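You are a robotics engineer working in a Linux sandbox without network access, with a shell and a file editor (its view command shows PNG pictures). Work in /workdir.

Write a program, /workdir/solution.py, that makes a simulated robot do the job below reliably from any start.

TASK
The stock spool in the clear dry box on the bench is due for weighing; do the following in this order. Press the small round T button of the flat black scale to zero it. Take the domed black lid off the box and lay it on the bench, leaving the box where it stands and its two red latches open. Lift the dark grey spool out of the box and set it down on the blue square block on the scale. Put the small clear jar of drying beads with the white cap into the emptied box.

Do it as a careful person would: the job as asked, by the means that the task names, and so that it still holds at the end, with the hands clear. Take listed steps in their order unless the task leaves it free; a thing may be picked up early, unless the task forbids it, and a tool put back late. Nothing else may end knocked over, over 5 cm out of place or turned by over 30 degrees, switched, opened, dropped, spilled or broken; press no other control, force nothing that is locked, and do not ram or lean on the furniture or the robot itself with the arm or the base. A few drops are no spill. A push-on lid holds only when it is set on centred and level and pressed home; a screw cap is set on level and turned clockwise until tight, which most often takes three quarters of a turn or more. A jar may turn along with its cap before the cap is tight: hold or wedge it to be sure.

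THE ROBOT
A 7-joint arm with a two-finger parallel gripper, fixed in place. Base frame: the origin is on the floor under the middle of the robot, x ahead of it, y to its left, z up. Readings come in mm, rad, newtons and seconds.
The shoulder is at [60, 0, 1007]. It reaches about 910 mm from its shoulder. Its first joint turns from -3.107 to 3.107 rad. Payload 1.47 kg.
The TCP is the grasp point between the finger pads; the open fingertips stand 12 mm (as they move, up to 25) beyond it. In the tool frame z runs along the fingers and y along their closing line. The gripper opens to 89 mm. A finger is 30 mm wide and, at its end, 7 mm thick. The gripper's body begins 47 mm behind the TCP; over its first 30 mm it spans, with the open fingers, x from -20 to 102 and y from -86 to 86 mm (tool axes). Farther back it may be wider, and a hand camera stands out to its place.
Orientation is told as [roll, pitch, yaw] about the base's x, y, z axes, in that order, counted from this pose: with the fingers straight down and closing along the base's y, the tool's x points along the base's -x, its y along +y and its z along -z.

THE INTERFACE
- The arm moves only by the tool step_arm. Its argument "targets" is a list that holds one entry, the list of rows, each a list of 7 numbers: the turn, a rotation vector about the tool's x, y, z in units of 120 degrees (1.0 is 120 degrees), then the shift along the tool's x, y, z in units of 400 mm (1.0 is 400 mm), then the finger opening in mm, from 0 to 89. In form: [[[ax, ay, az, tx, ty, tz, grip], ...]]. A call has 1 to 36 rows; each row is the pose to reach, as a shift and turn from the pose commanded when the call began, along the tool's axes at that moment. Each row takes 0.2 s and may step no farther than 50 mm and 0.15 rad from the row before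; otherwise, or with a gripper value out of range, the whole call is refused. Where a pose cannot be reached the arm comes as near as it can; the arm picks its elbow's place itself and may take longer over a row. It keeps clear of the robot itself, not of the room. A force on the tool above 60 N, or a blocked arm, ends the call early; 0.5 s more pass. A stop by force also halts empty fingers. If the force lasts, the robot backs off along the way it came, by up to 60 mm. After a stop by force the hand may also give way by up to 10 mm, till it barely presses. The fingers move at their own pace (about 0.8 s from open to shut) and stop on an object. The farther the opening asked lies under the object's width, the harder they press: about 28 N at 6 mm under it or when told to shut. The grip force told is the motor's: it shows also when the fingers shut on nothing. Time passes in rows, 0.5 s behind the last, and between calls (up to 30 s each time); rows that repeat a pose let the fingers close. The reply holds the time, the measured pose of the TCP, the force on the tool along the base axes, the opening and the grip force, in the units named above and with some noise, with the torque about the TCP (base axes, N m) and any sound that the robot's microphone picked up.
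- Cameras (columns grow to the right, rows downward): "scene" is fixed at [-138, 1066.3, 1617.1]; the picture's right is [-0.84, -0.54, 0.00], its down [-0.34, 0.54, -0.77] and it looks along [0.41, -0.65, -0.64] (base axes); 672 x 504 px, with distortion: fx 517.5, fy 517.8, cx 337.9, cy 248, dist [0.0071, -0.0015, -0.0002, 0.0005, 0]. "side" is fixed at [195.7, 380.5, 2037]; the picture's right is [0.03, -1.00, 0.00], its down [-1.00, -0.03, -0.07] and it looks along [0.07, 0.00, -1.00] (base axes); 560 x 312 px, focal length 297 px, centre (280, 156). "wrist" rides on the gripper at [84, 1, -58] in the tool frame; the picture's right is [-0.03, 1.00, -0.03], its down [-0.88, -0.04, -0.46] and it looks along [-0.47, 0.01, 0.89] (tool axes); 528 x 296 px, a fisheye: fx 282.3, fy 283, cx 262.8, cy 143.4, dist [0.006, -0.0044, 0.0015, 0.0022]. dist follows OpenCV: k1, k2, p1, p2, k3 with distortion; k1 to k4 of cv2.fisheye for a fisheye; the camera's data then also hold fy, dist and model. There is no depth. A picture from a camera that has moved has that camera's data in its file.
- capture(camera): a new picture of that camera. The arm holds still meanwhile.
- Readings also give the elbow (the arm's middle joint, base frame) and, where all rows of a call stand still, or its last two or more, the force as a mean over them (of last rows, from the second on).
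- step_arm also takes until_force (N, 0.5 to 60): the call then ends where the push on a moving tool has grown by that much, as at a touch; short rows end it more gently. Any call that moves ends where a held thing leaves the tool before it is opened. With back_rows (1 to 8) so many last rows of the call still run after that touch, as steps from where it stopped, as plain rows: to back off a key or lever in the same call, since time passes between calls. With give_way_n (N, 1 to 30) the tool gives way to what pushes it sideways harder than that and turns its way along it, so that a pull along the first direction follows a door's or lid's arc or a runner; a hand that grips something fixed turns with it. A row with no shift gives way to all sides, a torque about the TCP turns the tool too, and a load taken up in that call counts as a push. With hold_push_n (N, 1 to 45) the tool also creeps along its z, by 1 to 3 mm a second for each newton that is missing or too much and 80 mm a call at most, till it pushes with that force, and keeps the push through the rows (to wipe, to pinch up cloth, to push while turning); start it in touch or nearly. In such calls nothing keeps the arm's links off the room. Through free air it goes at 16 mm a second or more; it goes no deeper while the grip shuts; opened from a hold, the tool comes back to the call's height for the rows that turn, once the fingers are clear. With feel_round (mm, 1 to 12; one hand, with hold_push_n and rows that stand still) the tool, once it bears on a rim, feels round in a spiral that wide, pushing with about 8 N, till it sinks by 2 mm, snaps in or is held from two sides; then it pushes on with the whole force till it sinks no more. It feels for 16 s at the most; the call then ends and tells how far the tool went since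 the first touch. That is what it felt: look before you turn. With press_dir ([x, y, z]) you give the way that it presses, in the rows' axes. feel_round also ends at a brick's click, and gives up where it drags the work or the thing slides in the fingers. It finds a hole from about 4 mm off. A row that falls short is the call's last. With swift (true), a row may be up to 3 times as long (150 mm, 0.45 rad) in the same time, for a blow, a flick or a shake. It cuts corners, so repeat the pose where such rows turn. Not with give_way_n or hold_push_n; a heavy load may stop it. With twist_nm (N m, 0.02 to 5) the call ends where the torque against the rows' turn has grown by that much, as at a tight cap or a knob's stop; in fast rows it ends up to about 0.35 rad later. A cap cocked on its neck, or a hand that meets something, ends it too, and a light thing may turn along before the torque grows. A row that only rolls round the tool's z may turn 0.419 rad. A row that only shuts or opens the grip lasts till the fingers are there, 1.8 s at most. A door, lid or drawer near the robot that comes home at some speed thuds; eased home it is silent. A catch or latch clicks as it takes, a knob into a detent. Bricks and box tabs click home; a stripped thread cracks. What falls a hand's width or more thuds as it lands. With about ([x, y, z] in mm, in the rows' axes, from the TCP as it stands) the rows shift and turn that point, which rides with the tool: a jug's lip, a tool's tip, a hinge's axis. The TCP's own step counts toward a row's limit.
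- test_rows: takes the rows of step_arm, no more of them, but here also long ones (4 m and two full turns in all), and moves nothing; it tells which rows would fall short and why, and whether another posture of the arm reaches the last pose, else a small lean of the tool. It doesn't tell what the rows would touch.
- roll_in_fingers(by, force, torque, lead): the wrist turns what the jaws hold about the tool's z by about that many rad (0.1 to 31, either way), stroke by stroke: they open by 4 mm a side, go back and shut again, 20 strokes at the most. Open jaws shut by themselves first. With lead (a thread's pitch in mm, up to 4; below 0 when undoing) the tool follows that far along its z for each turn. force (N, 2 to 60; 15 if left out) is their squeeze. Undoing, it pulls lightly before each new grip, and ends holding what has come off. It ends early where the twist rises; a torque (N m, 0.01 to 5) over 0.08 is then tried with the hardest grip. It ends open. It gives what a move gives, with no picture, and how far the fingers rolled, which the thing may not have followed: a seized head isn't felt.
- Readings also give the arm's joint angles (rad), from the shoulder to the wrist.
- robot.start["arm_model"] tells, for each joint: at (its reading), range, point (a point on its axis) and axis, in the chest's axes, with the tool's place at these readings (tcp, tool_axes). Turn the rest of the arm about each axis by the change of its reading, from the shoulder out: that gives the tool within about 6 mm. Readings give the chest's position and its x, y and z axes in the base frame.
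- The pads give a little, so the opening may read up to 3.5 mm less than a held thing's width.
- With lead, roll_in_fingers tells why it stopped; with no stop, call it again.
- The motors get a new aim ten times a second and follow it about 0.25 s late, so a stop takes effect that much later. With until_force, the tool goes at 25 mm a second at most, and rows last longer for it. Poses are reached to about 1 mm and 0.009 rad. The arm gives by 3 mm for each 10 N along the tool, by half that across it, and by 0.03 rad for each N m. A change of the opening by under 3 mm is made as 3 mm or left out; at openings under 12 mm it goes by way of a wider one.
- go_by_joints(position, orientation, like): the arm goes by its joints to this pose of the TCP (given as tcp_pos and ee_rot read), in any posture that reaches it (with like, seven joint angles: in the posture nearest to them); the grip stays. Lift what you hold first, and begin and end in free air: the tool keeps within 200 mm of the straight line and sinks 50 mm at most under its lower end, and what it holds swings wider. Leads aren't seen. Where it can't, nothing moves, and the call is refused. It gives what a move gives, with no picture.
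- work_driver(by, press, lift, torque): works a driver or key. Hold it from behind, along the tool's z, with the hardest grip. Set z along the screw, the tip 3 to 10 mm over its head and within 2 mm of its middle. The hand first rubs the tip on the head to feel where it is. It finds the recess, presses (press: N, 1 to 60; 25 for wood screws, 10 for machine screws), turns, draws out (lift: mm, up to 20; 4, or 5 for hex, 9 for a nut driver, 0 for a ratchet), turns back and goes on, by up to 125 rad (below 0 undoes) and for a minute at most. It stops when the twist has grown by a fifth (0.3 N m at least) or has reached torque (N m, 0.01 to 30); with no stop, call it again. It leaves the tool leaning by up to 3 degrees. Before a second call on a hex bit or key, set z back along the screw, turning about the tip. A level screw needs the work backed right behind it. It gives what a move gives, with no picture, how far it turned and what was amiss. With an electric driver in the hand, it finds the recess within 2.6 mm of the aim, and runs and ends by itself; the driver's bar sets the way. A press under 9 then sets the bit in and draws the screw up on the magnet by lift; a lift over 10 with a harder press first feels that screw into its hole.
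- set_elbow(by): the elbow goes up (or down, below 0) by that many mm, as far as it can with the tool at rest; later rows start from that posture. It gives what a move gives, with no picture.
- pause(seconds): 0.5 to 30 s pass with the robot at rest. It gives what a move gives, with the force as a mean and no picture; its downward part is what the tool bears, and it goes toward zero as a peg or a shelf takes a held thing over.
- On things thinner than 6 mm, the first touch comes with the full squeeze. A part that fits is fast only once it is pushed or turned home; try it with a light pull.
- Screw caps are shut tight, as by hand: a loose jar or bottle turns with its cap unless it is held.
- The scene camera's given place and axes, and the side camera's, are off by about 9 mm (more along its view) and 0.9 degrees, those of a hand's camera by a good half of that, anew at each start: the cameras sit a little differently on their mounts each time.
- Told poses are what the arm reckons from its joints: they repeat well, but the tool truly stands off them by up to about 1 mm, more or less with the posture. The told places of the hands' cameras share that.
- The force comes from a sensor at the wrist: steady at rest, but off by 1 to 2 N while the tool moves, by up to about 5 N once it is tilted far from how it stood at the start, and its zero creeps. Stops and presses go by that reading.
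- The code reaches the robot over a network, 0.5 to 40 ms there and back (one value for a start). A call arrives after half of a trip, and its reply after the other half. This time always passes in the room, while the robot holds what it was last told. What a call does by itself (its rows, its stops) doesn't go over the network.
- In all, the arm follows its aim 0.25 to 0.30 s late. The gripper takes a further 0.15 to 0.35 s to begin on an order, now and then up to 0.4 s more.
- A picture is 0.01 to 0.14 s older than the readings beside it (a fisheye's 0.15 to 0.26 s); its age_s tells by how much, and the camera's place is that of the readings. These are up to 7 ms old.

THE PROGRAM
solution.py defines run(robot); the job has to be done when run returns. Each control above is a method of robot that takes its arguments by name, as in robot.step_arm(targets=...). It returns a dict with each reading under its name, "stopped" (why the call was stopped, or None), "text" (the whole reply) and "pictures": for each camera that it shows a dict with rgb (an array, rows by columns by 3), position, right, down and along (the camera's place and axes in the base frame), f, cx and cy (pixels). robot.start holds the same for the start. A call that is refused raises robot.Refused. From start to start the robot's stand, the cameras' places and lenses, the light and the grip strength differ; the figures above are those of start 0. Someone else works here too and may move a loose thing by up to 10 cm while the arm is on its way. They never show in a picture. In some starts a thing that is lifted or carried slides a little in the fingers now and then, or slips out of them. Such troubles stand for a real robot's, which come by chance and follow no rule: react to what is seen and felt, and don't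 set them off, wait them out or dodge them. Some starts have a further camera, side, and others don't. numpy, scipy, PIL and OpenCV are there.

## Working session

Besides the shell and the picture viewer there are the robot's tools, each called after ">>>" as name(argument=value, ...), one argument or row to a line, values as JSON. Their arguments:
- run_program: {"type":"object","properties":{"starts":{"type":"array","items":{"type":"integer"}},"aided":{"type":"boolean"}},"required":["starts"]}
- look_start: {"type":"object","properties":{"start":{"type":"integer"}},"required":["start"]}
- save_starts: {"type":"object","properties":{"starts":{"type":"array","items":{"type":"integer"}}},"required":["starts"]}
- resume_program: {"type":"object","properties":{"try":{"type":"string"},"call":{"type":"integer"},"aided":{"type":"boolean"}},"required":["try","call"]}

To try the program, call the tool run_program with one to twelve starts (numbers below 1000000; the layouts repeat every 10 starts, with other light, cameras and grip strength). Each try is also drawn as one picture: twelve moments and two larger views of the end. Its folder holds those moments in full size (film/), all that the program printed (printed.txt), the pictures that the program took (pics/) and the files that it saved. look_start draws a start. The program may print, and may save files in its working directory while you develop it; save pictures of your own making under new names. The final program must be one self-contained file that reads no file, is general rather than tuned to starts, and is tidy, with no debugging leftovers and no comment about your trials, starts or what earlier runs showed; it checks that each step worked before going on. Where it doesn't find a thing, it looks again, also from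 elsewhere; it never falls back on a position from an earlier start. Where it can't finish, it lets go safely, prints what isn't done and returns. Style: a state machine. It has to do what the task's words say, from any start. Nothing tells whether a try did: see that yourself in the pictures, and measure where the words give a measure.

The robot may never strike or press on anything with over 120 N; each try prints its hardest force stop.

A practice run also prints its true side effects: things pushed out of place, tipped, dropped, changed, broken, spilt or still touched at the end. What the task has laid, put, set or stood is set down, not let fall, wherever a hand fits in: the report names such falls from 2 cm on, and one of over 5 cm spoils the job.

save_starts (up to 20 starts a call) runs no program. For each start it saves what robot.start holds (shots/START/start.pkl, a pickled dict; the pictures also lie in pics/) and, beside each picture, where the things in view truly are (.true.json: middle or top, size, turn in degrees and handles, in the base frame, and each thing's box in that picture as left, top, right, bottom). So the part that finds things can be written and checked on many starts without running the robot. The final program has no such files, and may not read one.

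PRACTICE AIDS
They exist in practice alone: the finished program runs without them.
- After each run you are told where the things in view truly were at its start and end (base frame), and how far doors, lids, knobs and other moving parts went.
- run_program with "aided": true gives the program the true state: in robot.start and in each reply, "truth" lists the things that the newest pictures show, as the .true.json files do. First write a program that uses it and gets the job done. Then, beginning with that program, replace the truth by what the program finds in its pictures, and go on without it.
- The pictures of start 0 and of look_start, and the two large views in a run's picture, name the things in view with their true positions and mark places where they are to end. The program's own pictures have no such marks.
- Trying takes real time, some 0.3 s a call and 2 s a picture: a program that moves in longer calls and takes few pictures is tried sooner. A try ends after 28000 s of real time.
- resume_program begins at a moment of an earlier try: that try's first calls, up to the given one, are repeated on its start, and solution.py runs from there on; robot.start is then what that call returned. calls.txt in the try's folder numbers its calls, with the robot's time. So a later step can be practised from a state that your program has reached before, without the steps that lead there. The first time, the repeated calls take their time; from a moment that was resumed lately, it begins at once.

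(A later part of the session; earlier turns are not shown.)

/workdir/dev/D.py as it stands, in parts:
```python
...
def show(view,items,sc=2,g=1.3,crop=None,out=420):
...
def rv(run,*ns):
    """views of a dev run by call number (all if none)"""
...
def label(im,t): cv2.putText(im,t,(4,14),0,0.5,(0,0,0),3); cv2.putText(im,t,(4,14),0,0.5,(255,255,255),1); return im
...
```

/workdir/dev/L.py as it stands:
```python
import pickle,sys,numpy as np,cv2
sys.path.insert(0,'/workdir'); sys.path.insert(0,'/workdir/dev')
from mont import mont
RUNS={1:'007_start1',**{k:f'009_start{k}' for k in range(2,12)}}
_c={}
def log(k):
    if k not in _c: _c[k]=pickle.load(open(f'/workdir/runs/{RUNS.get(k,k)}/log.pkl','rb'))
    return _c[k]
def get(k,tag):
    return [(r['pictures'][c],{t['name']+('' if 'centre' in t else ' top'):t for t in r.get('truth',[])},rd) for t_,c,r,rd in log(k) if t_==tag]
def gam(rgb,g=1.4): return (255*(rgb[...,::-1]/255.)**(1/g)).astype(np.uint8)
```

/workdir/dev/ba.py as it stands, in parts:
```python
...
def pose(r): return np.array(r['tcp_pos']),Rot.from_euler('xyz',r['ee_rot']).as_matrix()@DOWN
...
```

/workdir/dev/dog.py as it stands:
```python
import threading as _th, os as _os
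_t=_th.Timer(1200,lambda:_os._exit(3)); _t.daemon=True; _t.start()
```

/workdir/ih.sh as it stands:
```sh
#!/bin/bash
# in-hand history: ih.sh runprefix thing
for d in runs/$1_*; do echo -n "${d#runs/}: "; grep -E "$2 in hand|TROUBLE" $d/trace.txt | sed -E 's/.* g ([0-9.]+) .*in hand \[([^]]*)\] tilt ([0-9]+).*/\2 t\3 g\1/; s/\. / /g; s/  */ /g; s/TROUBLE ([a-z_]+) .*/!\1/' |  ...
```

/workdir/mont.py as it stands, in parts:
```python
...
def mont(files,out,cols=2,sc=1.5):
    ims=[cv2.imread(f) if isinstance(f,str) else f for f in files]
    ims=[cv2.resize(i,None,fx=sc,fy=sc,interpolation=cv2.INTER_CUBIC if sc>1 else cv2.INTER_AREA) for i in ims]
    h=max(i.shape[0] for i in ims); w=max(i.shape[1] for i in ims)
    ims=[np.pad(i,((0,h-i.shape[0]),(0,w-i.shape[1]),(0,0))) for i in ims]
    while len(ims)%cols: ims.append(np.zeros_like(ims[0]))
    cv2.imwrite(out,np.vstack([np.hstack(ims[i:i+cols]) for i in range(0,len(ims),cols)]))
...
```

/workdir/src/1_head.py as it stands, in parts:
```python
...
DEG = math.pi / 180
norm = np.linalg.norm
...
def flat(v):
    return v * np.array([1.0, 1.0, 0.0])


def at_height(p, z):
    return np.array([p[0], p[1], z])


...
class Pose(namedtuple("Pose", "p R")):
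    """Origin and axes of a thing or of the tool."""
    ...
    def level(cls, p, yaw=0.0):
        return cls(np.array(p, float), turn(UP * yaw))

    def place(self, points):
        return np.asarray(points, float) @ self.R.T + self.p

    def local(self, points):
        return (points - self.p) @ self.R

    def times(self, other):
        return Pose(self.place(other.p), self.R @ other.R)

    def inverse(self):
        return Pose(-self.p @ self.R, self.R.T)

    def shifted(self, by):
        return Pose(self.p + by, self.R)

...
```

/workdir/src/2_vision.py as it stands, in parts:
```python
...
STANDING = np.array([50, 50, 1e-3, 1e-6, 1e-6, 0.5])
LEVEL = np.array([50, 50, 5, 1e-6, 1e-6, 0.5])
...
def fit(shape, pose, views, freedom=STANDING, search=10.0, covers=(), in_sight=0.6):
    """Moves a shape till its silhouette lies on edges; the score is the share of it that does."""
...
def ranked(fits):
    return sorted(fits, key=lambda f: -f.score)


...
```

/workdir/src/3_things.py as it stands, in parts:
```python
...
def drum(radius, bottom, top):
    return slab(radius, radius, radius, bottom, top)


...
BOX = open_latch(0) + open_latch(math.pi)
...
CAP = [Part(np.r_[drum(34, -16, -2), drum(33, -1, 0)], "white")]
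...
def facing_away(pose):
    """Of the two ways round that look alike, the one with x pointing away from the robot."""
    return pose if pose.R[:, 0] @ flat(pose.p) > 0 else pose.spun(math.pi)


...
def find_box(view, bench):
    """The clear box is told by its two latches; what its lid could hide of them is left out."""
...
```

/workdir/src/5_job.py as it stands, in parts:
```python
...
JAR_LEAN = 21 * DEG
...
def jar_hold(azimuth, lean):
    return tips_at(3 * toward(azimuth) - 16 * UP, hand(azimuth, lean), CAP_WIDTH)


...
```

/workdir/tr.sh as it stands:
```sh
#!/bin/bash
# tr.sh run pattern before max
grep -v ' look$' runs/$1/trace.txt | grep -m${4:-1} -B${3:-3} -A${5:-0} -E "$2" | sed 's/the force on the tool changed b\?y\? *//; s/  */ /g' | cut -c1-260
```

```bash
cd /workdir && ./tr.sh 047_start128 "TROUBLE grip_jar" 3 1 34 | grep -vE "g 88.[0-9] *$" | cut -c1-150; ./ih.sh 035 jar | cut -c1-330 | head -12
```

```text
 134 204.1 [-16 757 994] st 630 F [0.6, -0.3, 0.9] g 85.7 u3 
 135 205.8 [-16 757 994] st 630 F [0.9, -0.3, 1.8] g 67.7 
 136 207.6 [ -15 745 1020] st 627 F [0.7, 0.0, 0.9] g 52.0 row 6: the held thing left the tool; th [jar in hand [-28. -0. 93.] tilt 0]
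TROUBLE grip_jar Slipped('it slipped out of the fingers')
STATE find_jar
 137 208.9 [ -12 721 1080] st 629 F [0.5, -0.5, 1.0] g 52.0 
 138 210.2 [ -9 685 1144] st 629 F [0.6, -0.6, 0.9] g 52.0 
STATE grip_jar
 148 220.3 [ -14 731 1041] st 622 F [0.6, 0.0, 0.9] g 86.0 
 149 222.1 [ -14 730 1037] st 619 F [0.6, 0.0, 0.6] g 86.0 
 151 223.1 [ -15 736 1027] st 622 F [0.6, -0.4, 0.8] g 86.0 
 152 226.0 [-16 748 994] st 622 F [0.4, -0.5, 0.9] g 86.0 u3 
 153 228.0 [-16 747 994] st 621 F [0.3, -0.6, 0.9] g 67.7 
 154 229.5 [ -15 748 1018] st 630 F [0.6, -0.4, -1.6] g 65.3 [jar in hand [-31. -1. 83.] tilt 1]
STATE stow_jar
 155 233.1 [ 61 644 1202] st 628 F [0.7, 0.2, -1.4] g 65.3 [jar in hand [-32. 0. 83.] tilt 1]
 156 235.6 [ 162 578 1212] st 577 F [1.1, 0.0, -0.7] g 65.3 [jar in hand [-32. -0. 83.] tilt 16]
 157 237.4 [ 182 600 1187] st 582 F [0.6, -0.2, -0.5] g 65.3 [jar in hand [-32. -1. 84.] tilt 16]
 158 238.3 [ 181 601 1186] st 581 F [0.7, -0.2, -0.8] g 65.3 [jar in hand [-32. -0. 83.] tilt 15]
 161 239.1 [ 183 600 1182] st 577 F [0.5, -0.1, -0.4] g 65.3 [jar in hand [-32. 0. 84.] tilt 16]
 162 240.3 [ 182 600 1182] st 577 F [0.6, 0.3, 0.8] g 65.3 u4 row 3: [jar in hand [-32. 0. 83.] tilt 16]
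TROUBLE stow_jar Trouble("the jar caught on the box's rim")
STATE stage_jar
 163 242.8 [ 184 599 1233] st 611 F [0.8, -0.3, -1.1] g 65.3 [jar in hand [-32. -1. 84.] tilt 16]
 164 245.9 [ 9 612 1235] st 631 F [0.8, -0.5, -1.4] g 65.3 [jar in hand [-33. -1. 83.] tilt 1]
 165 248.7 [ 2 660 1037] st 558 F [0.4, -0.2, -1.1] g 65.3 [jar in hand [-33. -0. 84.] tilt 1]
 166 251.7 [ 3 660 1014] st 549 F [0.5, -0.1, -0.8] g 65.3 u3 row 12: [jar in hand [-32. -0. 84.] tilt 1]
 167 252.8 [ 3 660 1014] st 549 F [0.7, -0.6, 0.8] g 64.9 u4 row 3: [jar in hand [-32. 0. 84.] tilt 1]
 168 254.1 [ 3 660 1013] st 549 F [0.3, -0.4, 0.8] g 64.9 u5 row 4: [jar in hand [-31. -0. 84.] tilt 1]
TROUBLE stage_jar Trouble('the jar did not come to rest on the bench')
STATE stage_jar
 169 255.9 [ 3 660 1037] st 558 F [0.6, -0.4, -1.3] g 64.9 [jar in hand [-32. -0. 84.] tilt 1]
035_start50: !lay_lid|-21 0 69 t0 g67.6|-22 0 68 t0 g67.6|-22 -0 68 t16 g67.6|-22 0 68 t16 g67.6|-22 -0 68 t16 g67.6|-22 0 68 t16 g67.6|-22 1 68 t16 g67.6|-22 1 68 t0 g67.6|-22 0 67 t0 g67.6|
035_start51: -20 -2 66 t1 g68.1|-19 -2 67 t1 g68.1|-19 -0 66 t16 g68.1|-19 -1 67 t16 g68.1|-19 -0 67 t16 g68.1|-19 -0 67 t15 g68.1|-19 -1 67 t16 g68.1|-19 -0 66 t0 g68.1|-19 -1 67 t1 g68.1|
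035_start52: !lay_lid|-21 0 66 t0 g67.6|-22 -0 66 t0 g67.6|-22 -0 66 t16 g67.6|-21 -0 66 t16 g67.6|-22 0 66 t16 g67.6|-21 0 66 t16 g67.6|-22 0 65 t16 g67.6|-21 -0 66 t0 g67.6|-21 0 65 t0 g67.2|
035_start53: -21 -1 67 t0 g67.2|-20 -0 67 t0 g67.2|-21 0 68 t16 g67.2|-21 0 68 t16 g67.2|-21 0 68 t16 g67.2|-20 0 68 t16 g67.2|-20 0 68 t16 g67.2|-21 0 67 t0 g67.2|-21 0 67 t1 g67.2|
035_start54: -21 -0 68 t0 g67.6|-22 -0 68 t0 g67.6|-21 0 68 t16 g67.6|-21 0 69 t16 g67.6|-22 -1 69 t16 g67.6|-21 1 68 t16 g67.6|-22 0 68 t16 g67.6|-21 0 68 t1 g67.6|-22 0 68 t0 g67.6|
035_start55: !set_spool|-20 -1 67 t0 g67.2|-21 0 67 t0 g67.2|-20 -0 66 t16 g67.2|-20 -1 66 t16 g67.2|-20 -1 66 t16 g67.2|-21 -1 66 t16 g67.2|-21 -1 66 t16 g67.2|-21 -1 67 t0 g67.2|-20 -0 65 t1 g67.2|
035_start56: -22 -1 66 t0 g67.2|-22 0 66 t0 g67.2|-22 -1 67 t16 g67.2|-22 -0 66 t16 g67.2|-22 -1 66 t15 g67.2|-22 -1 66 t16 g67.2|-22 0 66 t15 g67.2|-21 -0 66 t0 g67.2|-22 -0 66 t0 g67.2|
035_start57: !grip_lid|-22 0 66 t0 g67.3|-22 -0 66 t0 g67.3|-22 -0 66 t15 g67.3|-22 -0 65 t16 g67.3|-22 -0 65 t16 g67.3|-22 0 66 t16 g67.3|-22 -0 66 t16 g67.3|-23 0 66 t0 g67.3|-22 0 66 t0 g67.3|
035_start58: -20 -1 65 t0 g67.5|-20 -1 65 t1 g67.5|-19 -1 66 t16 g67.5|-20 -1 66 t16 g67.5|-19 -1 66 t15 g67.5|-19 -1 66 t16 g67.5|-19 -1 66 t16 g67.5|-19 -1 65 t0 g67.5|-19 -1 64 t0 g67.5|
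035_start59: -22 0 68 t0 g67.7|-60 99 176 t90 g52.0|!stow_jar|!grip_lying_jar|!grip_lying_jar|!grip_lying_jar|!grip_lying_jar|!grip_lying_jar|
035_start60: -22 0 68 t0 g67.6|-22 0 68 t0 g67.6|-22 -1 69 t15 g67.6|-22 -0 68 t16 g67.6|-22 -0 68 t16 g67.6|-22 0 68 t15 g67.6|-22 0 67 t16 g67.6|-22 -0 68 t0 g67.6|-21 0 68 t0 g67.6|
035_start61: -21 -1 66 t0 g68.0|-21 -0 66 t0 g68.0|-21 1 66 t16 g68.0|-21 -0 66 t16 g68.0|-21 0 66 t15 g68.0|-21 -0 66 t16 g68.0|-22 0 66 t16 g68.0|-21 0 66 t0 g68.0|-21 0 66 t0 g68.0|
```

```bash
cd /workdir && cat > /tmp/a.py <<'E'
import sys; sys.path.insert(0,'dev')
from D import *
ims=[]
for run in ['047_start128','047_start126','047_start124','047_start123']+[f'035_start{k}' for k in (50,51,52,53,54,55,56,57,58,60,61)]:
    v=rv(run,'stow_jar')[0]
    held=v.tool.times(jar_hold(0,JAR_LEAN).inverse())
    true=np.array(v.T['desiccant jar']['centre'])+held.R[:,2]*67.5
    s=f'{run} true {held.local(true).round()}'
    f=fit(CAP,held,[v],STANDING,20,in_sight=.25); s+=f' | fixed {((f.pose.p-true)@held.R).round()} {f.score:.2f}'
    f=ranked(fit(CAP,held.shifted(-d*held.R[:,2]),[v],LEVEL,14,in_sight=.25) for d in (0,8,16))[0]; s+=f' | free {((f.pose.p-true)@held.R).round()} {f.score:.2f}'
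    print(s)
    if len(ims)<2: ims.append(show(v,[(CAP,f.pose)],sc=1,g=1.0))
for s,n in ((126,163),(126,196),(128,170),(128,202)): ims.append(label(cv2.resize(cv2.imread(f'runs/046_start{s}/pics/{n}_wrist.png')[...,::-1].copy(),ims[0].shape[1::-1]),f'{s}:{n}'))
ims[1]=cv2.resize(ims[1],ims[0].shape[1::-1])
mont(ims,'v/m.png',2,0.8)
E
python3 /tmp/a.py
```

```text
047_start128 true [ -3.   0. -20.] | fixed [ 6. -1. 20.] 0.46 | free [ 2. -0.  1.] 0.92
047_start126 true [-2.  1. -1.] | fixed [ 3. -3.  1.] 0.92 | free [ 4. -3.  0.] 0.89
047_start124 true [ 0. -1. -1.] | fixed [1. 0. 0.] 0.90 | free [ 1.  0. -0.] 0.92
047_start123 true [-1.  1. -1.] | fixed [ 2. -2.  1.] 1.00 | free [ 1. -1. -2.] 0.98
035_start50 true [-0.  0. -2.] | fixed [ 1. -1.  2.] 1.00 | free [ 1. -1. -1.] 0.98
035_start51 true [2. 0. 0.] | fixed [-0. -2. -1.] 0.91 | free [-0. -2. -1.] 0.89
035_start52 true [-0. -0. -1.] | fixed [ 2. -0.  0.] 0.97 | free [ 0.  0. -4.] 0.98
035_start53 true [ 1. -0. -2.] | fixed [-0.  0.  2.] 0.92 | free [-0.  0.  1.] 0.92
035_start54 true [ 1.  1. -2.] | fixed [ 2. -1.  2.] 1.00 | free [ 1. -1. -2.] 0.95
035_start55 true [1. 1. 1.] | fixed [ 1. -1. -1.] 0.95 | free [ 1. -1. -2.] 0.95
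035_start56 true [-1.  1. -0.] | fixed [ 2. -2.  0.] 0.94 | free [ 2. -2.  1.] 0.95
035_start57 true [-1.  0.  0.] | fixed [ 2. -1. -0.] 0.93 | free [ 2. -1.  1.] 0.96
035_start58 true [2. 1. 1.] | fixed [ 0. -2. -2.] 0.79 | free [-0. -2. -1.] 0.82
035_start60 true [ 0.  0. -2.] | fixed [ 1. -1.  2.] 0.94 | free [ 1. -1.  2.] 0.94
035_start61 true [-1.  0. -0.] | fixed [ 2. -1. -0.] 1.00 | free [ 1. -1. -3.] 0.98
```

View /workdir/v/m.png

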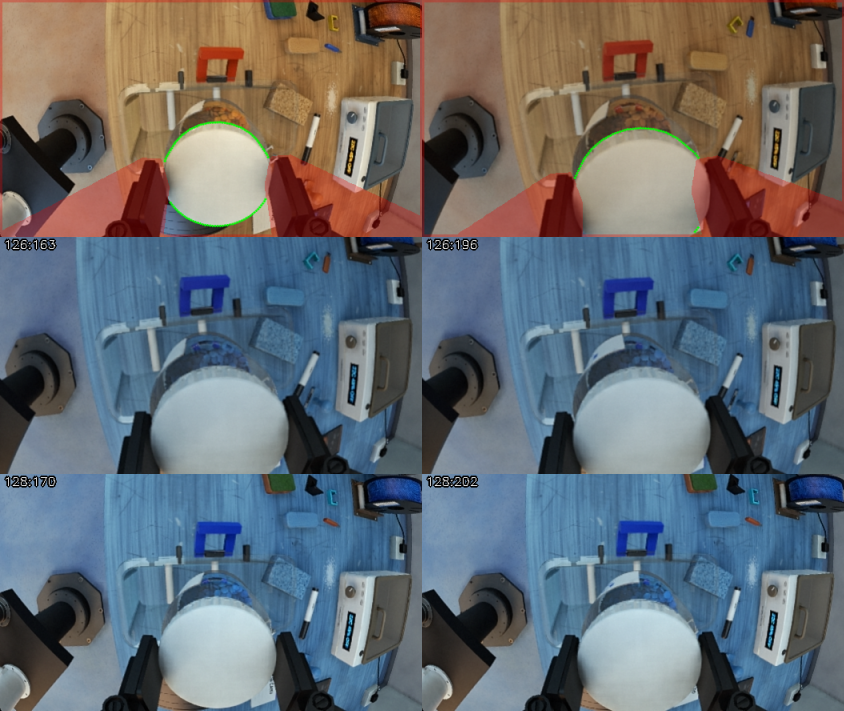

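```bash
cd /workdir && cat > /tmp/a.py <<'E'
import sys; sys.path.insert(0,'dev')
from D import *
A=[]
runs=['047_start128','047_start126','047_start124','047_start123','043_start1080','044_start59','045_start71']+[f'035_start{k}' for k in (50,51,52,53,54,55,56,57,58,60,61)]+[f'021_start{k}' for k in range(24,34)]
for run in runs:
    vs=rv(run,'stow_jar')
    if not vs: continue
    v=vs[0]
    held=v.tool.times(jar_hold(0,JAR_LEAN).inverse())
    true=np.array(v.T['desiccant jar']['centre'])+held.R[:,2]*67.5
    t=v.T['rear dry box']; box=facing_away(Pose.level(at_height(t['centre'],v.z),(t['yaw']+90)*DEG)); ey=box.R[:,1]
    f=ranked(fit(CAP,held.shifted(-d*held.R[:,2]),[v],LEVEL,14,in_sight=.25) for d in (0,8,16))[0]
    top=[b for b in (find_box(w,w.z) for w in rv(run,'find_jar') if w.n<v.n and norm(flat(w.pose.p-box.p))<60) if b][-1]
    b=fit(BOX,top,[v],STANDING*[1,1,1,1,1,.003],12,[Pose(f.pose.p,held.R).place(drum(43,-132,0))],in_sight=.25)
    A.append([(held.p-true)@ey,(f.pose.p-true)@ey,(top.p-box.p)@ey,(b.pose.p-box.p)@ey,b.score])
    if run.startswith('047'): print(run,np.round(A[-1],2))
A=np.array(A[1:]); print('grip, fit, box top, box close, score: mean',A.mean(0).round(2),'sd',A.std(0).round(2),'min score',A[:,4].min())
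for n,j in (('grip',0),('fit',1)):
    for m,k in (('top',2),('close',3)): e=A[:,k]-A[:,j]; print(n,m,e.mean().round(1),e.std().round(1),e.min().round(1),e.max().round(1))
E
python3 /tmp/a.py; for s in 126 128; do awk '/capture/{if(p){c++; if(c==1)n=NR}; p=1; next} {p=0} n&&NR>n&&NR<=n+13{printf "%s ", $2}' runs/046_start$s/calls.txt; echo; done; grep -n capture runs/046_start126/calls.txt | tail -8 | tr '\n' ';'; ./tr.sh 047_start126 "STATE stow" 0 1 9 | tail -6 | cut -c1-130
```

```text
047_start128 [ 3.33  2.02 -0.06  0.38  0.99]
047_start126 [1.83 3.7  0.23 1.51 0.99]
047_start124 [-0.18  0.95  1.43  0.51  1.  ]
047_start123 [ 0.79  1.36 -0.3   1.28  1.  ]
grip, fit, box top, box close, score: mean [-0.35  0.91 -0.45 -0.05  1.  ] sd [1.08 1.04 1.05 1.11 0.  ] min score 0.9833333333333333
grip top -0.1 1.0 -2.1 1.9
grip close 0.3 0.8 -1.6 1.8
fit top -1.4 1.0 -3.5 0.5
fit close -1.0 0.9 -3.0 0.8
164.9 166.4 170.6 173.5 174.9 175.8 178.1 179.0 181.3 182.3 
164.3 165.8 169.7 172.7 174.1 174.8 177.2 178.1 180.3 181.2 
135:135 210.4 s capture;136:136 210.4 s capture;149:149 235.4 s capture;152:152 237.9 s capture;155:155 240.5 s capture;164:164 256.4 s capture;165:165 256.4 s capture;176:176 281.8 s capture; 128 205.8 [ 290 577 1185] st 596 F [0.3, -0.5, -1.9] g 67.2 [jar in hand [-23. -1. 66.] tilt 15]
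 131 206.8 [ 291 575 1179] st 591 F [0.4, -0.1, -2.0] g 67.2 [jar in hand [-23. -1. 66.] tilt 15]
 132 210.3 [ 290 576 1134] st 564 F [0.1, -0.3, -1.9] g 67.2 u4 [jar in hand [-23. -1. 67.] tilt 15]
 133 215.7 [ 322 612 1051] st 627 F [-0.4, 0.9, -2.1] g 67.2 u4 [jar in hand [-23. -2. 66.] tilt 1]
 134 220.6 [ 322 611 1002] st 607 F [0.0, 0.7, -2.1] g 67.2 u4 row 22: [jar in hand [-23. -1. 67.] tilt 1]
 135 222.4 [ 321 611 1002] st 608 F [0.3, -0.1, -0.1] g 80.0 
```

```bash
cd /workdir && cat mk.sh && wc -l src/*.py && cat src/5_job.py
```

```text
#!/bin/bash
cd /workdir
if [ "$1" = final ]; then cat src/*.py > solution.py; else cat dev/dog.py src/*.py dev/wrap.py $1 > solution.py; fi
python3 -m py_compile solution.py && wc -l solution.py
  103 src/1_head.py
  279 src/2_vision.py
  256 src/3_things.py
  160 src/4_arm.py
  605 src/5_job.py
 1403 total

# ------------------------------------------------------------------ the bench

Thing = namedtuple("Thing", "name find top distance")
THE_SCALE = Thing("scale", find_scale, SCALE_TOP, 330)
THE_BOX = Thing("box", find_box, BOX_RIM, 240)
THE_JAR = Thing("jar", find_jar, JAR_HEIGHT, 240)
THE_LOST_JAR = Thing("jar", find_jar_any_way_up, JAR_RADIUS, 330)
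DarkThing = namedtuple("DarkThing", "name shape rolls")
THE_LID = DarkThing("lid", LID, LID_ROLLS)
THE_SPOOL = DarkThing("spool", SPOOL, (0, 90))
CRUISE = 285


class Bench:
    """What is known of the bench and the things on it, and the ways of looking at them."""

    def __init__(self, robot, arm):
        self.robot, self.arm = robot, arm
        self.mount_error = np.zeros(6)
        self.camera = arm.tool.inverse().times(self.view_of(robot.start).pose)
        scene = robot.start["pictures"]["scene"]
        eye, along = np.array(scene["position"], float), np.array(scene["along"], float)
        self.bearing = bearing(eye + along * (SHOULDER[2] - 150 - eye[2]) / min(along[2], -0.1))
        self.z = self.marks = None
        self.views, self.where = [], {}

    def view_of(self, reply):
        return View(reply["pictures"]["wrist"], self.arm.tool, self.arm.gap, self.mount_error)

    def look(self):
        return self.view_of(self.robot.capture(camera="wrist"))

    def scene(self):
        return self.robot.capture(camera="scene")["pictures"]["scene"]

    def travel(self, goal, grip, exact=True):
        """Takes the empty hand over everything on the bench to this pose."""
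        arm = self.arm
        if self.z is not None and norm(flat(goal.p - arm.tool.p)) > 120:
            arm.rise(self.z + CRUISE)
            if goal.p[2] < self.z + CRUISE - 30:
                arm.swing_to(within_reach(Pose(at_height(goal.p, self.z + CRUISE), goal.R)), grip)
        arm.swing_to(goal, grip)
        arm.settle(goal, exact)

    def stand_back(self, azimuth, distance=440, lean=38 * DEG):
        place = SHOULDER + toward(np.clip(azimuth, -98 * DEG, 98 * DEG)) * distance + UP * 275
        self.travel(Pose(place, hand(azimuth, lean)), 89, exact=False)

    def overview(self, *stand):
        self.stand_back(*stand)
        return self.look()

    def look_at(self, point, distance, azimuth, slant=3 * DEG):
        """A view of a point, slanting from the vertical by at least that much."""
        if self.z is not None and self.arm.wound_up():
            self.stand_back(bearing(point))
            self.arm.unwind()
        azimuth = bearing(point) + np.clip(wrap(azimuth - bearing(point)), -75 * DEG, 75 * DEG)
        for extra in range(0, 26, 5):
            axes = hand(azimuth, self.camera.tilt + slant + extra * DEG)
            goal = Pose(point - axes @ self.camera.place([0, 0, distance]), axes)
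            if stretch(goal) <= EASY_REACH or abs(slant) > 15 * DEG:
                break
        self.travel(within_reach(goal), 89, exact=False)
        return self.look()

    def survey(self):
        """Calibrates the camera, finds the bench's height and sees roughly where things are."""
        side = 1 if wrap(bearing(self.arm.tool.p) - self.bearing) > 0 else -1
        views = [self.overview(self.bearing + side * k * 20 * DEG) for k in (2, 1, 0, -1, -2)]
        points = rough_bench(match_views(views))
        if len(points) < 30:
            self.bearing = (self.bearing + 150 * DEG) % math.pi - math.pi / 2
            raise Trouble("the bench was not found")
        middle = np.median(points, axis=0)
        self.bearing = bearing(middle)
        middle = at_height(SHOULDER + toward(self.bearing) * 590, middle[2])
        for azimuth, slant in ((-70, 22), (-45, -22), (45, -22), (75, 22)):
            views.append(self.look_at(middle, 440, self.bearing + side * azimuth * DEG, slant * DEG))
        self.mount_error, self.marks = calibrate(views, match_views(views))
        if len(self.marks) < 60 or abs(self.marks[0, 2] - middle[2]) > 50:
            self.mount_error = np.zeros(6)
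            raise Trouble("the bench's height is not certain")
        self.z, self.views = self.marks[0, 2], views
        for thing in (THE_SCALE, THE_BOX, THE_JAR):
            self.where[thing.name] = self.agreed([thing.find(view, self.z) for view in views])

    @staticmethod
    def agreed(poses):
        """The pose that most of these sightings share, if two of them do."""
        poses = [pose for pose in poses if pose]
        votes = [sum(norm(a.p - b.p) < 10 for b in poses) for a in poses]
        return poses[int(np.argmax(votes))] if poses and max(votes) > 1 else None

    def search(self, thing, first):
        """Looks along the bench for a thing, beginning in this direction."""
        sightings = []
        for offset, distance, lean in ((0, 440, 38), (12, 520, 45), (-12, 520, 45), (30, 440, 38), (50, 440, 38),
                                       (70, 440, 38), (-30, 440, 38), (-50, 440, 38), (-70, 440, 38)):
            sightings.append(thing.find(self.overview(first + offset * DEG, distance, lean * DEG), self.z))
            if self.agreed(sightings):
                return self.agreed(sightings)
        raise Trouble(f"the {thing.name} was not found")

    def locate(self, thing):
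        """A thing's pose from a fresh view straight above it (above its foot, if it lies), and that view."""
        guess = self.where.get(thing.name) or self.search(thing, self.bearing)
        for attempt in range(4):
            view = self.look_at(at_height(guess.place(-115 * UP), self.z + thing.top), thing.distance,
                                guess.yaw, (3 + 3 * attempt) * DEG)
            found = thing.find(view, self.z)
            self.where[thing.name] = found or self.search(thing, bearing(guess.p))
            if found and norm(found.p - guess.p) < 25:
                return found, view
            guess = self.where[thing.name]
        raise Trouble(f"the {thing.name} was not seen clearly")

    def seek(self, thing):
        """The pose of a black thing that may lie any way up, from two close views, and those views."""
        covers = [solid for name, shape in (("scale", SCALE), ("lid", LID), ("spool", SPOOL))
                  if name != thing.name and name in self.where for solid in bulk(shape, self.where[name])]
        guess = last = self.where[thing.name]
        for attempt, offset in enumerate((None, 0, -20, 20)):
            if offset is not None:
                azimuth = bearing(last.p) + offset * DEG
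                views = [self.overview(azimuth + k * 16 * DEG, 440 + 20 * attempt) for k in (1, 0, -1)]
                around = at_height(SHOULDER + toward(azimuth) * 650, self.z)
                guesses = dark_guesses(thing.shape, thing.rolls, views, around, covers)
                guess = find_dark(thing.shape, guesses, views, self.z, covers) or guesses[0]
            point = at_height(guess.p, np.clip(guess.p[2] - 40, self.z + 45, self.z + 170))
            side = 1 if bearing(point) < bearing(self.where["box"].p) + 5 * DEG else -1
            aside = self.look_at(point, 400, bearing(point) + side * 75 * DEG, 28 * DEG)
            views = [self.look_at(point, 380, facing_away(guess).yaw), aside]
            self.where["box"] = find_box(views[0], self.z) or self.where["box"]
            guesses = [Pose(at_height(guess.p, z), guess.R @ turn([flip, 0, 0]))
                       for z in np.arange(guess.p[2], self.z - 25, -30) for flip in (0, math.pi)]
            found = find_dark(thing.shape, guesses, views, self.z, covers)
            if found:
                found = Pose.level(found.p, found.yaw) if found.tilt < 5 * DEG else found
                self.where[thing.name] = facing_away(found)
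                return self.where[thing.name], views
        raise Trouble(f"the {thing.name} was not found")

    def confirm(self, shape, pose, freedom=LEVEL, covers=()):
        """A last look from close by: the pose made exact, provided that the thing is still there."""
        found = fit(shape, pose, [self.look()], freedom, 12, covers, in_sight=0.25)
        if found.score < 0.55 or norm(flat(found.pose.p - pose.p)) > 10:
            raise Trouble("it is no longer where it was seen")
        return found.pose

    def obstacles(self, *but):
        """What stands on the bench, as upright blocks: a level frame and two opposite corners in it."""
        solids = {"box": slab(120, 67, 1, 0, BOX_RIM + 2), "latches": corners(BOX), "lid": corners(LID),
                  "scale": slab(110, 85, 1, 0, BLOCK_TOP), "spool": corners(SPOOL), "jar": corners(JAR)}
        for name, points in solids.items():
            pose = self.where.get("box" if name == "latches" else name)
            if pose and name not in but:
                frame = Pose.level(at_height(pose.p, self.z), pose.yaw)
                points = frame.local(pose.place(points))
                yield frame, flat(points.min(0)), points.max(0)

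    def clearance(self, points, *but):
        """How far each of these points is from the nearest thing on the bench."""
        return np.min([norm(frame.local(points) - np.clip(frame.local(points), low, high), axis=-1)
                       for frame, low, high in self.obstacles(*but)], axis=0)

    def room(self, tool, gap, but):
        """How far the hand, in this pose and with this opening, is from the bench and the other things."""
        points = tool.place(hand_points(gap))
        return min(self.clearance(points, but).min(), points[:, 2].min() - self.z)

    def awkwardness(self, tool, gap, but):
        """Near zero for a tool pose that is in reach, clear of things and easy on the wrist."""
        beyond = max(0, stretch(tool) - EASY_REACH)
        return (2 * beyond + max(0, beyond - 10) ** 2 + max(0, 12 - self.room(tool, gap, but)) ** 2
                + abs(twist(tool)) + 100 * max(0, abs(twist(tool)) - 110 * DEG))

    def lifted_clear(self, tool, gap, but):
        """The tool pose, raised as far as it has to be to touch nothing."""
        poses = [tool.shifted(UP * d) for d in range(0, 300, 10)]
        return next((pose for pose in poses if self.room(pose, gap, but) > 8), poses[-1])

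    def free_spot(self, name, shape, pose, tool):
        """A resting pose shifted to bare bench nearby, with room for the tool that holds the thing."""
        level = Pose.level(at_height(pose.p, self.z), pose.yaw)
        points = level.local(pose.place(corners(shape)))
        half_x, half_y, _ = np.ptp(points, axis=0) / 2
        cell, frame = 5, Pose(level.place(flat(points.min(0) + points.max(0)) / 2), level.R)
        x, y = np.mgrid[-550:551:cell, -550:551:cell]
        grid = frame.place(np.stack([x, y, 0 * x], -1))
        feet = [other.place(list(itertools.product(*zip(low, high)))) for other, low, high in self.obstacles(name)]
        known = frame.local(np.concatenate([self.marks] + feet))[:, 1::-1]
        top = cv2.fillConvexPoly(np.zeros(x.shape, np.uint8), cv2.convexHull(np.int32((known + 550) / cell)), 1)
        gaps = self.clearance(grid, name)

        def share(cells, margin):
            size = [2 * math.ceil((half + margin) / cell) + 1 for half in (half_y, half_x)]
            return cv2.blur(cells.astype(np.float32), size)

        cost = (2e4 * share(top == 0, 0) + 2e4 * share(gaps < 15, 0) + 800 * share(gaps < 70, 0)
                + 5e3 * share(~bare_bench(self.views, self.marks, grid) & (top > 0), 12)
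                + 0.3 * np.hypot(x, y) + 3 * np.maximum(0, norm(flat(grid - SHOULDER), axis=-1) - 640))
        cost, shifts = cost[::2, ::2].ravel(), (grid - frame.p)[::2, ::2].reshape(-1, 3)
        best = min(np.argsort(cost)[:800],
                   key=lambda k: cost[k] + 20 * self.awkwardness(tool.shifted(shifts[k]), self.arm.gap + 13, name))
        return pose.shifted(shifts[best])

    def free_way(self, name, shape, begin, end):
        """A carried thing's poses above its begin and its end, as low as lets it pass the other things."""
        extent = np.linspace(corners(shape).min(0), corners(shape).max(0), 7)
        points = list(itertools.product(*extent.T))

        def closeness(way):
            places = [pose.place(points) for pose in (begin, *way, end)]
            return sum(np.mean(np.maximum(0, 25 - self.clearance(np.linspace(a, b, 30), name)) ** 2) * norm(b - a)
                       for a, b in zip(places, places[1:]))

        heights = [max(begin.p[2], end.p[2] + lift) for lift in (45, 110, 242)]
        return min(([Pose(at_height(pose.p, z), pose.R) for pose in (begin, end)] for z in heights), key=closeness)


# ------------------------------------------------------------------ the job

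class State(Enum):
    SURVEY = auto()
    PRESS_TARE = auto()
    CHECK_ZERO = auto()
    FIND_LID = auto()
    GRIP_LID = auto()
    GRIP_UPSET_LID = auto()
    LAY_LID = auto()
    FIND_SPOOL = auto()
    GRIP_SPOOL = auto()
    SET_SPOOL = auto()
    FIND_JAR = auto()
    GRIP_JAR = auto()
    GRIP_LYING_JAR = auto()
    STAGE_JAR = auto()
    RESEAT_JAR = auto()
    STOW_JAR = auto()
    DONE = auto()


STEPS = ((State.CHECK_ZERO, "zeroing the scale"), (State.LAY_LID, "laying the lid on the bench"),
         (State.SET_SPOOL, "setting the spool on the block"), (State.STOW_JAR, "putting the jar into the box"))
MOST_VISITS = 8
JAR_LEAN = 21 * DEG
UPSET = 78 * DEG


def jar_hold(azimuth, lean):
    return tips_at(3 * toward(azimuth) - 16 * UP, hand(azimuth, lean), CAP_WIDTH)


class Job:
    """One method for each state; it gives the next state.

    The FIND states look where a thing is.  They lead on to the next step once it is where it belongs,
    so they serve as the check after it was put down and as the way back after it slipped.
    """

    def __init__(self, robot):
        self.arm = Arm(robot)
        self.bench = Bench(robot, self.arm)
        self.where = self.bench.where
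        self.visits = Counter()
        self.taken, self.set_down = None, set()

    def survey(self):
        self.bench.survey()
        return State.PRESS_TARE

    # -- the scale

    def press_tare(self):
        arm, bench = self.arm, self.bench
        scale, _ = bench.locate(THE_SCALE)
        button = scale.place(BUTTON)
        axes = min((hand(bearing(button), lean * DEG) for lean in (0, 15, 30)),
                   key=lambda a: max(EASY_REACH, stretch(tips_at(button + UP * 60, a, 0))))
        above = tips_at(button + UP * 60, axes, 0)
        bench.travel(above, grip=0)
        scale = self.where["scale"] = bench.confirm(SCALE, scale)
        touching = tips_at(scale.place(BUTTON), axes, 0)
        force = min(45, 11 + 6 * self.visits[State.CHECK_ZERO])
        arm.go(touching.shifted(UP * 12), step=12)
        pressed = arm.go(touching.shifted(-UP * (10 + 0.6 * force)), step=1.5, touch=force)
< truncated lines 301-320 >
..._RIM)
        lid, _ = bench.seek(THE_LID)
        points = lid.place(corners(LID))
        if points[:, 2].min() < bench.z + 15 and bench.clearance(points, "lid", "latches").min() > 0:
            if "lid" in self.set_down:
                return State.FIND_SPOOL
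            if self.visits[State.FIND_LID] == MOST_VISITS:
                print("The lid fell onto the bench and could not be set down anew.")
                return State.FIND_SPOOL
        return State.GRIP_LID if lid.tilt < UPSET else State.GRIP_UPSET_LID

    def grip_lid(self):
        """The dome is too wide for the jaws, so the lid is taken by its filament port.

        Fingers that lie along the dome cover the port's whole length; from the side they cover less.
        """
        def behind(tool):
            return tool.shifted(-100 * tool.R[:, 2])

        def cost(tool):
            return (bench.awkwardness(tool, 24, "lid") + 0.2 * bench.awkwardness(behind(tool), 24, "lid")
                    + 3 * self.where["lid"].local(tool.p)[2])

        arm, bench = self.arm, self.bench
        holds = [tips_at(PORT + beyond * toward(side * a * DEG) - depth * UP, hand(side * a * DEG, lean * DEG), 13)
                 for a, lean, beyond, depth in ((0, 47, 21.5, 33), (45, 50, 9, 13), (70, 55, 9, 12), (110, 55, 9, 12))
                 for side in (1, -1)]
        for lid in (self.where["lid"], self.where["lid"].spun(math.pi)):
            port, grip = lid.place(PORT), min((lid.times(hold) for hold in holds), key=cost)
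            bench.travel(bench.lifted_clear(behind(grip), 24, "lid"), grip=24, exact=False)
            seen = find_port(bench.look(), port)
            if seen is not None:
                break
        else:
            raise Trouble("the lid's port was not seen")
        lid, grip = lid.shifted(seen - port), grip.shifted(seen - port)
        self.need_room(grip, 24, "lid")
        self.close_in(grip, lid.R[:, 2] * 40, slack=4)
        self.take("lid", lid, 13)
        arm.carry(lid.shifted(lid.R[:, 2] * 12), step=1.5)
        arm.carry(lid.shifted(lid.R[:, 2] * 45), step=10)
        return State.LAY_LID

    def grip_upset_lid(self):
        """A lid on its back is taken by a wall, and one on its side across its height."""
        lid = self.where["lid"]
        holds = [(180, (x, y, 18), 13) for x in (0, -45, 45) for y in (50, -50)]
        holds += [(90, (0, 30, 28), 56), (-90, (0, -30, 28), 56)]
        grips = [(lid.times(tips_at(np.array(tip), turn([-roll * DEG, 0, 0]) @ hand(a, lean * DEG), width)), width)
                 for roll, tip, width in holds for a in (0, math.pi) for lean in (0, 25, 45)]
        grip, width = min((g for g in grips if g[0].R[2, 2] < -0.5),
                          key=lambda g: self.bench.awkwardness(g[0], g[1] + 28, "lid") + 0.3 * norm(g[0].p - lid.p))
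        self.need_room(grip, width + 28, "lid")
        self.bench.travel(grip.shifted(-60 * grip.R[:, 2]), grip=width + 28)
        self.close_in(grip, -35 * grip.R[:, 2], slack=6)
        self.take("lid", lid, width)
        self.arm.carry(lid.shifted(UP * 12), step=3)
        return State.LAY_LID

    def lay_lid(self):
        self.where["spool"] = self.where["box"].shifted(UP * SPOOL_IN_BOX)
        lid = self.arm.held()
        self.set_aside("lid", LID, lid.yaw, (0,) if lid.tilt < UPSET else LID_ROLLS)
        return State.FIND_LID

    # -- the spool

    def find_spool(self):
        bench = self.bench
        spool, views = bench.seek(THE_SPOOL)
        if "spool" in self.set_down:
            block = fit(BLOCK, self.where["block"], views[1:], covers=bulk(SPOOL, spool), in_sight=0.2)
            if block.score > 0.5 and norm(spool.p - block.pose.place(UP * (BLOCK_TOP + SPOOL_RADIUS))) < 35:
                return State.FIND_JAR
        if abs(spool.R[2, 1]) > 0.3:
            raise Trouble("the spool has fallen over")
        self.where["spool"] = facing_away(Pose.level(spool.p, heading(spool.R[:, 1]) - math.pi / 2))
        return State.GRIP_SPOOL

    def grip_spool(self):
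        """By its two faces, with the fingertips just above the box's rim."""
        hold = tips_at(np.array([8.0, 0.0, 76.0]), hand(0, 34 * DEG), SPOOL_WIDTH)
        self.bench.travel(self.where["spool"].times(hold).shifted(UP * 45), grip=82)
        spool = self.where["spool"] = self.bench.confirm(SPOOL, self.where["spool"])
        self.close_in(spool.times(hold), UP * 35, slack=6)
        self.take("spool", spool, SPOOL_WIDTH)
        self.arm.carry(spool.shifted(UP * 20), step=3)
        return State.SET_SPOOL

    def set_spool(self):
        """The hand sees the block only from aside, so the scene camera watches that it stays in place."""
        arm, bench = self.arm, self.bench
        height = bench.z + 212 + SPOOL_RADIUS
        spool = Pose.level(at_height(arm.held().p, height), arm.held().yaw)
        arm.carry(spool, step=12)
        middle = at_height(self.where["scale"].place([35, 0, 0]), height)
        side = spool.R[:, 1] * np.sign(spool.R[:, 1] @ (self.where["box"].p - middle))
        for offset in (230, 330, 120):
            arm.go(within_reach(arm.holding_at(Pose(middle + side * offset, spool.R))), step=20, hold=3)
            block = find_block(bench.look(), bench.z, bulk(SPOOL, arm.held()))
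            if block and norm(flat(block.p - middle)) < 150:
                break
        else:
            raise Trouble("the blue block was not found")
        seen_twice = bench.agreed([block, self.where.get("block")])
        self.where["block"], top = block, block.place(UP * BLOCK_TOP)
        before = blue_round(bench.scene(), top)
        spot = Pose(top + UP * SPOOL_RADIUS, spool.R)
        arm.carry(spot.shifted(UP * 80))
        arm.carry(spot.shifted(UP * 30), step=12)
        if not arm.lower(spot, 10, slack=25):
            raise Trouble("the spool did not come to rest on the block")
        if not seen_twice and near_edge_moved(before, blue_round(bench.scene(), top)):
            raise Trouble("the block was moved")
        self.put_down("spool")
        return State.FIND_SPOOL

    # -- the jar

    def find_jar(self):
        bench = self.bench
        box, view = bench.locate(THE_BOX)
        jar = best_of((fit(CAP, guess, [view], LOOSE, 6)
                       for guess in cap_guesses(view, bench.z + BOX_FLOOR + JAR_HEIGHT)), 0.75)
        if jar and np.all(abs(box.local(jar.p)) < (100, 30, BOX_RIM)):
            self.where["jar"] = jar
            return State.DONE if "jar" in self.set_down else State.RESEAT_JAR
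        jar, _ = bench.locate(THE_JAR if self.visits[State.FIND_JAR] == 1 else THE_LOST_JAR)
        return State.GRIP_JAR if jar.tilt < UPSET else State.GRIP_LYING_JAR

    def grip_jar(self):
        """By its cap.  Only a hand that leans little fits into the box with it."""
        jar = Pose.level(self.where["jar"].p, bearing(self.where["jar"].p))
        holds = [(lean, jar_hold(a * DEG, lean))
                 for lean in (JAR_LEAN, 35 * DEG, 50 * DEG, 62 * DEG) for a in range(-90, 91, 15)]
        lean, hold = min(holds, key=lambda h: 20 * h[0] + self.bench.awkwardness(jar.times(h[1]), 86, "jar"))
        self.lift_jar(jar, hold, CAP_WIDTH, 86)
        return State.STOW_JAR if lean == JAR_LEAN else State.STAGE_JAR

    def grip_lying_jar(self):
        """By its cap, in a way that lets the hand stand it up; by its body if there is no room for that."""
        def awkwardness(hold):
            return self.bench.awkwardness(jar.times(hold), width + 14, "jar")

        jar = self.where["jar"]
        by_cap = ((-90, 62, 5), (-90, 76, 5), (-90, 90, 5), (90, -30, 5))
        by_body = ((-90, 97, 75), (-90, 120, 105), (-90, 140, 100), (90, -85, 75), (90, -85, 105))
        for width, ways in ((CAP_WIDTH, by_cap), (2 * JAR_RADIUS, by_body)):
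            hands = [(hand((side + roll) * DEG, lean * DEG), depth)
                     for side, lean, depth in ways for roll in range(-28, 29, 14)]
            holds = [tips_at(13 * axes[:, 2] - depth * UP, axes, width) for axes, depth in hands]
            hold = min(holds, key=lambda h: awkwardness(h) + 0.02 * stretch(jar.times(h)))
            if awkwardness(hold) < 30:
                self.lift_jar(jar, hold, width, min(89, width + 14))
                return State.STAGE_JAR
        raise Trouble("the jar lies where the hand can't take it")

    def lift_jar(self, jar, hold, width, opening):
        back = -jar.times(hold).R[:, 2]
        self.bench.travel(jar.times(hold).shifted(back * 50), grip=opening)
        if width == CAP_WIDTH:
            neck = bulk(NECK, jar) if jar.tilt > UPSET else ()
            jar = self.where["jar"] = Pose(self.bench.confirm(CAP, jar, covers=neck).p, jar.R)
        self.close_in(jar.times(hold), back * 35, slack=4)
        self.take("jar", jar, width)
        self.arm.go(within_reach(self.arm.tool.shifted(UP * 25)), step=5)

    def stage_jar(self):
        """Sets the jar down for a better grip: upright if it is held by its cap, else with room at the cap."""
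        arm = self.arm
        if arm.load_width < CAP_WIDTH + 6:
            self.set_aside("jar", JAR, bearing(arm.tool.p) - facing(arm.load.inverse()), (0,))
        else:
            crosswise = arm.held().yaw + math.copysign(70 * DEG, twist(arm.tool)) - twist(arm.tool)
            self.set_aside("jar", JAR_WITH_ROOM, crosswise, (90,))
        return State.FIND_JAR

    def reseat_jar(self):
        """A jar that slipped into the box is taken once more and stood up straight."""
        arm, box = self.arm, self.where["box"]
        jar = Pose(self.where["jar"].p, box.R)
        grip = jar.times(jar_hold(math.pi / 2, JAR_LEAN))
        self.bench.travel(grip.shifted(UP * 90), grip=86)
        self.close_in(grip, UP * 50, slack=6)
        self.take("jar", jar, CAP_WIDTH)
        arm.carry(jar.shifted(UP * 25), step=3)
        if not arm.lower(jar, 4, slack=15):
            raise Trouble("the jar did not reach the box's floor")
        self.put_down("jar")
        return State.FIND_JAR

    def stow_jar(self):
        """The jar goes in with its foot tipped forward, so that its round edge leads it between the walls."""
        arm, bench = self.arm, self.bench
        box = self.where["box"]

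        def jar_at(along, foot, tip):
            axes = turn([0, -tip * DEG, 0]) @ turn(UP * (math.pi / 2 - facing(arm.load.inverse())))
            return box.times(Pose(np.array([along, 0, foot]) + axes[:, 2] * JAR_HEIGHT, axes))

        jar = arm.held()
        side = np.clip(box.local(jar.p)[1], -150, 150)
        if abs(side) > 40:
            arm.go(within_reach(arm.holding_at(Pose(box.place([-50, side, 210 + JAR_HEIGHT]), jar.R))), step=15)
            arm.carry(jar_at(-40, 225, 16))
        arm.carry(jar_at(-10, 200, 16), step=10)
        arm.settle(arm.holding_at(jar_at(-10, 200, 16)))
        view = bench.look()
        jar = fit(CAP, arm.held(), [view], STANDING, 20, in_sight=0.25)
        arm.load = arm.tool.inverse().times(Pose(jar.pose.p, arm.held().R))
        body = [arm.held().place(drum(JAR_RADIUS + 3, -JAR_HEIGHT, 0))]
        box = self.where["box"] = bench.confirm(BOX, box, STANDING * [1, 1, 1, 1, 1, 0.003], body)
        arm.carry(jar_at(-10, 195, 16), step=5)
        if arm.carry(jar_at(-10, 150, 16), step=3, touch=4):
            raise Trouble("the jar caught on the box's rim")
        arm.carry(jar_at(0, 60, 0), step=5, touch=4)
        if not arm.lower(jar_at(0, BOX_FLOOR, 0), 4, slack=18):
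            raise Trouble("the jar did not reach the box's floor")
        self.put_down("jar")
        return State.FIND_JAR

    # -- shared by the steps

    def need_room(self, grip, gap, name):
        if self.bench.room(grip, gap, name) <= 0:
            raise Trouble(f"the hand has no room at the {name}")

    def close_in(self, grip, away, slack):
        """The last stretch to a grip, by feel."""
        self.arm.go(grip.shifted(away), step=8)
        for force in (3, 4.5):
            if not self.arm.go(grip, step=3, touch=force) or norm(self.arm.tool.p - grip.p) < slack:
                return
        self.arm.go(grip.shifted(away), step=8)
        raise Trouble("the fingers met something on their way in")

    def take(self, name, pose, width):
        self.arm.take(pose, width)
        self.taken = name
        self.set_down.discard(name)

    def put_down(self, name):
        self.where[name] = self.arm.held()
        self.set_down.add(name)
        self.arm.release()
        self.arm.rise(self.bench.z + CRUISE)

    def set_aside(self, name, shape, yaw, rolls):
        """Sets the held thing down on bare bench, with that one of these rolls which is nearest to its own."""
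        arm, bench, held = self.arm, self.bench, self.arm.held()
        below = at_height(held.place(corners(shape)).mean(0), bench.z)
        rest = min((resting(shape, below, yaw, roll) for roll in rolls), key=lambda r: norm(r.R - held.R))
        spot = bench.free_spot(name, shape, rest, arm.holding_at(rest))
        for pose, step in zip(bench.free_way(name, shape, held, spot), (10, 20)):
            arm.go(within_reach(arm.holding_at(pose)), step=step)
        arm.carry(spot.shifted(UP * 45))
        if not arm.lower(spot, 3, slack=18):
            raise Trouble(f"the {name} did not come to rest on the bench")
        self.put_down(name)

    def after_trouble(self, state, trouble):
        """A thing that is still held is set down or carried anew; any other is looked for again."""
        if self.arm.load:
            return {"lid": State.LAY_LID, "spool": State.SET_SPOOL, "jar": State.STAGE_JAR}[self.taken]
        if isinstance(trouble, Slipped):
            self.where[self.taken] = self.arm.last_held
        finders = (State.FIND_JAR, State.FIND_SPOOL, State.FIND_LID)
        return next((finder for finder in finders if finder.value <= state.value), state)

    def let_go(self):
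        """Lowers a thing that is still held till it rests, and opens the fingers."""
        arm = self.arm
        if arm.load:
            arm.go(Pose(at_height(arm.tool.p, self.bench.z + 30), arm.tool.R), step=4, touch=5, exact=False)
            arm.release()

    def withdraw(self):
        if self.bench.z is not None:
            self.arm.rise(self.bench.z + CRUISE + 30)


def run(robot):
    job = Job(robot)
    state, reason = State.SURVEY, "its check kept failing"
    while state is not State.DONE and job.visits[state] < MOST_VISITS:
        job.visits[state] += 1
        try:
            state = getattr(job, state.name.lower())()
        except (Trouble, robot.Refused) as trouble:
            reason = str(trouble)
            state = job.after_trouble(state, trouble)
    for ending in (job.let_go, job.withdraw):
        with suppress(Trouble, robot.Refused):
            ending()
    undone = [text for last, text in STEPS if last.value >= state.value]
    if undone:
        print(f"Not done: {', '.join(undone)} ({reason}).")
```

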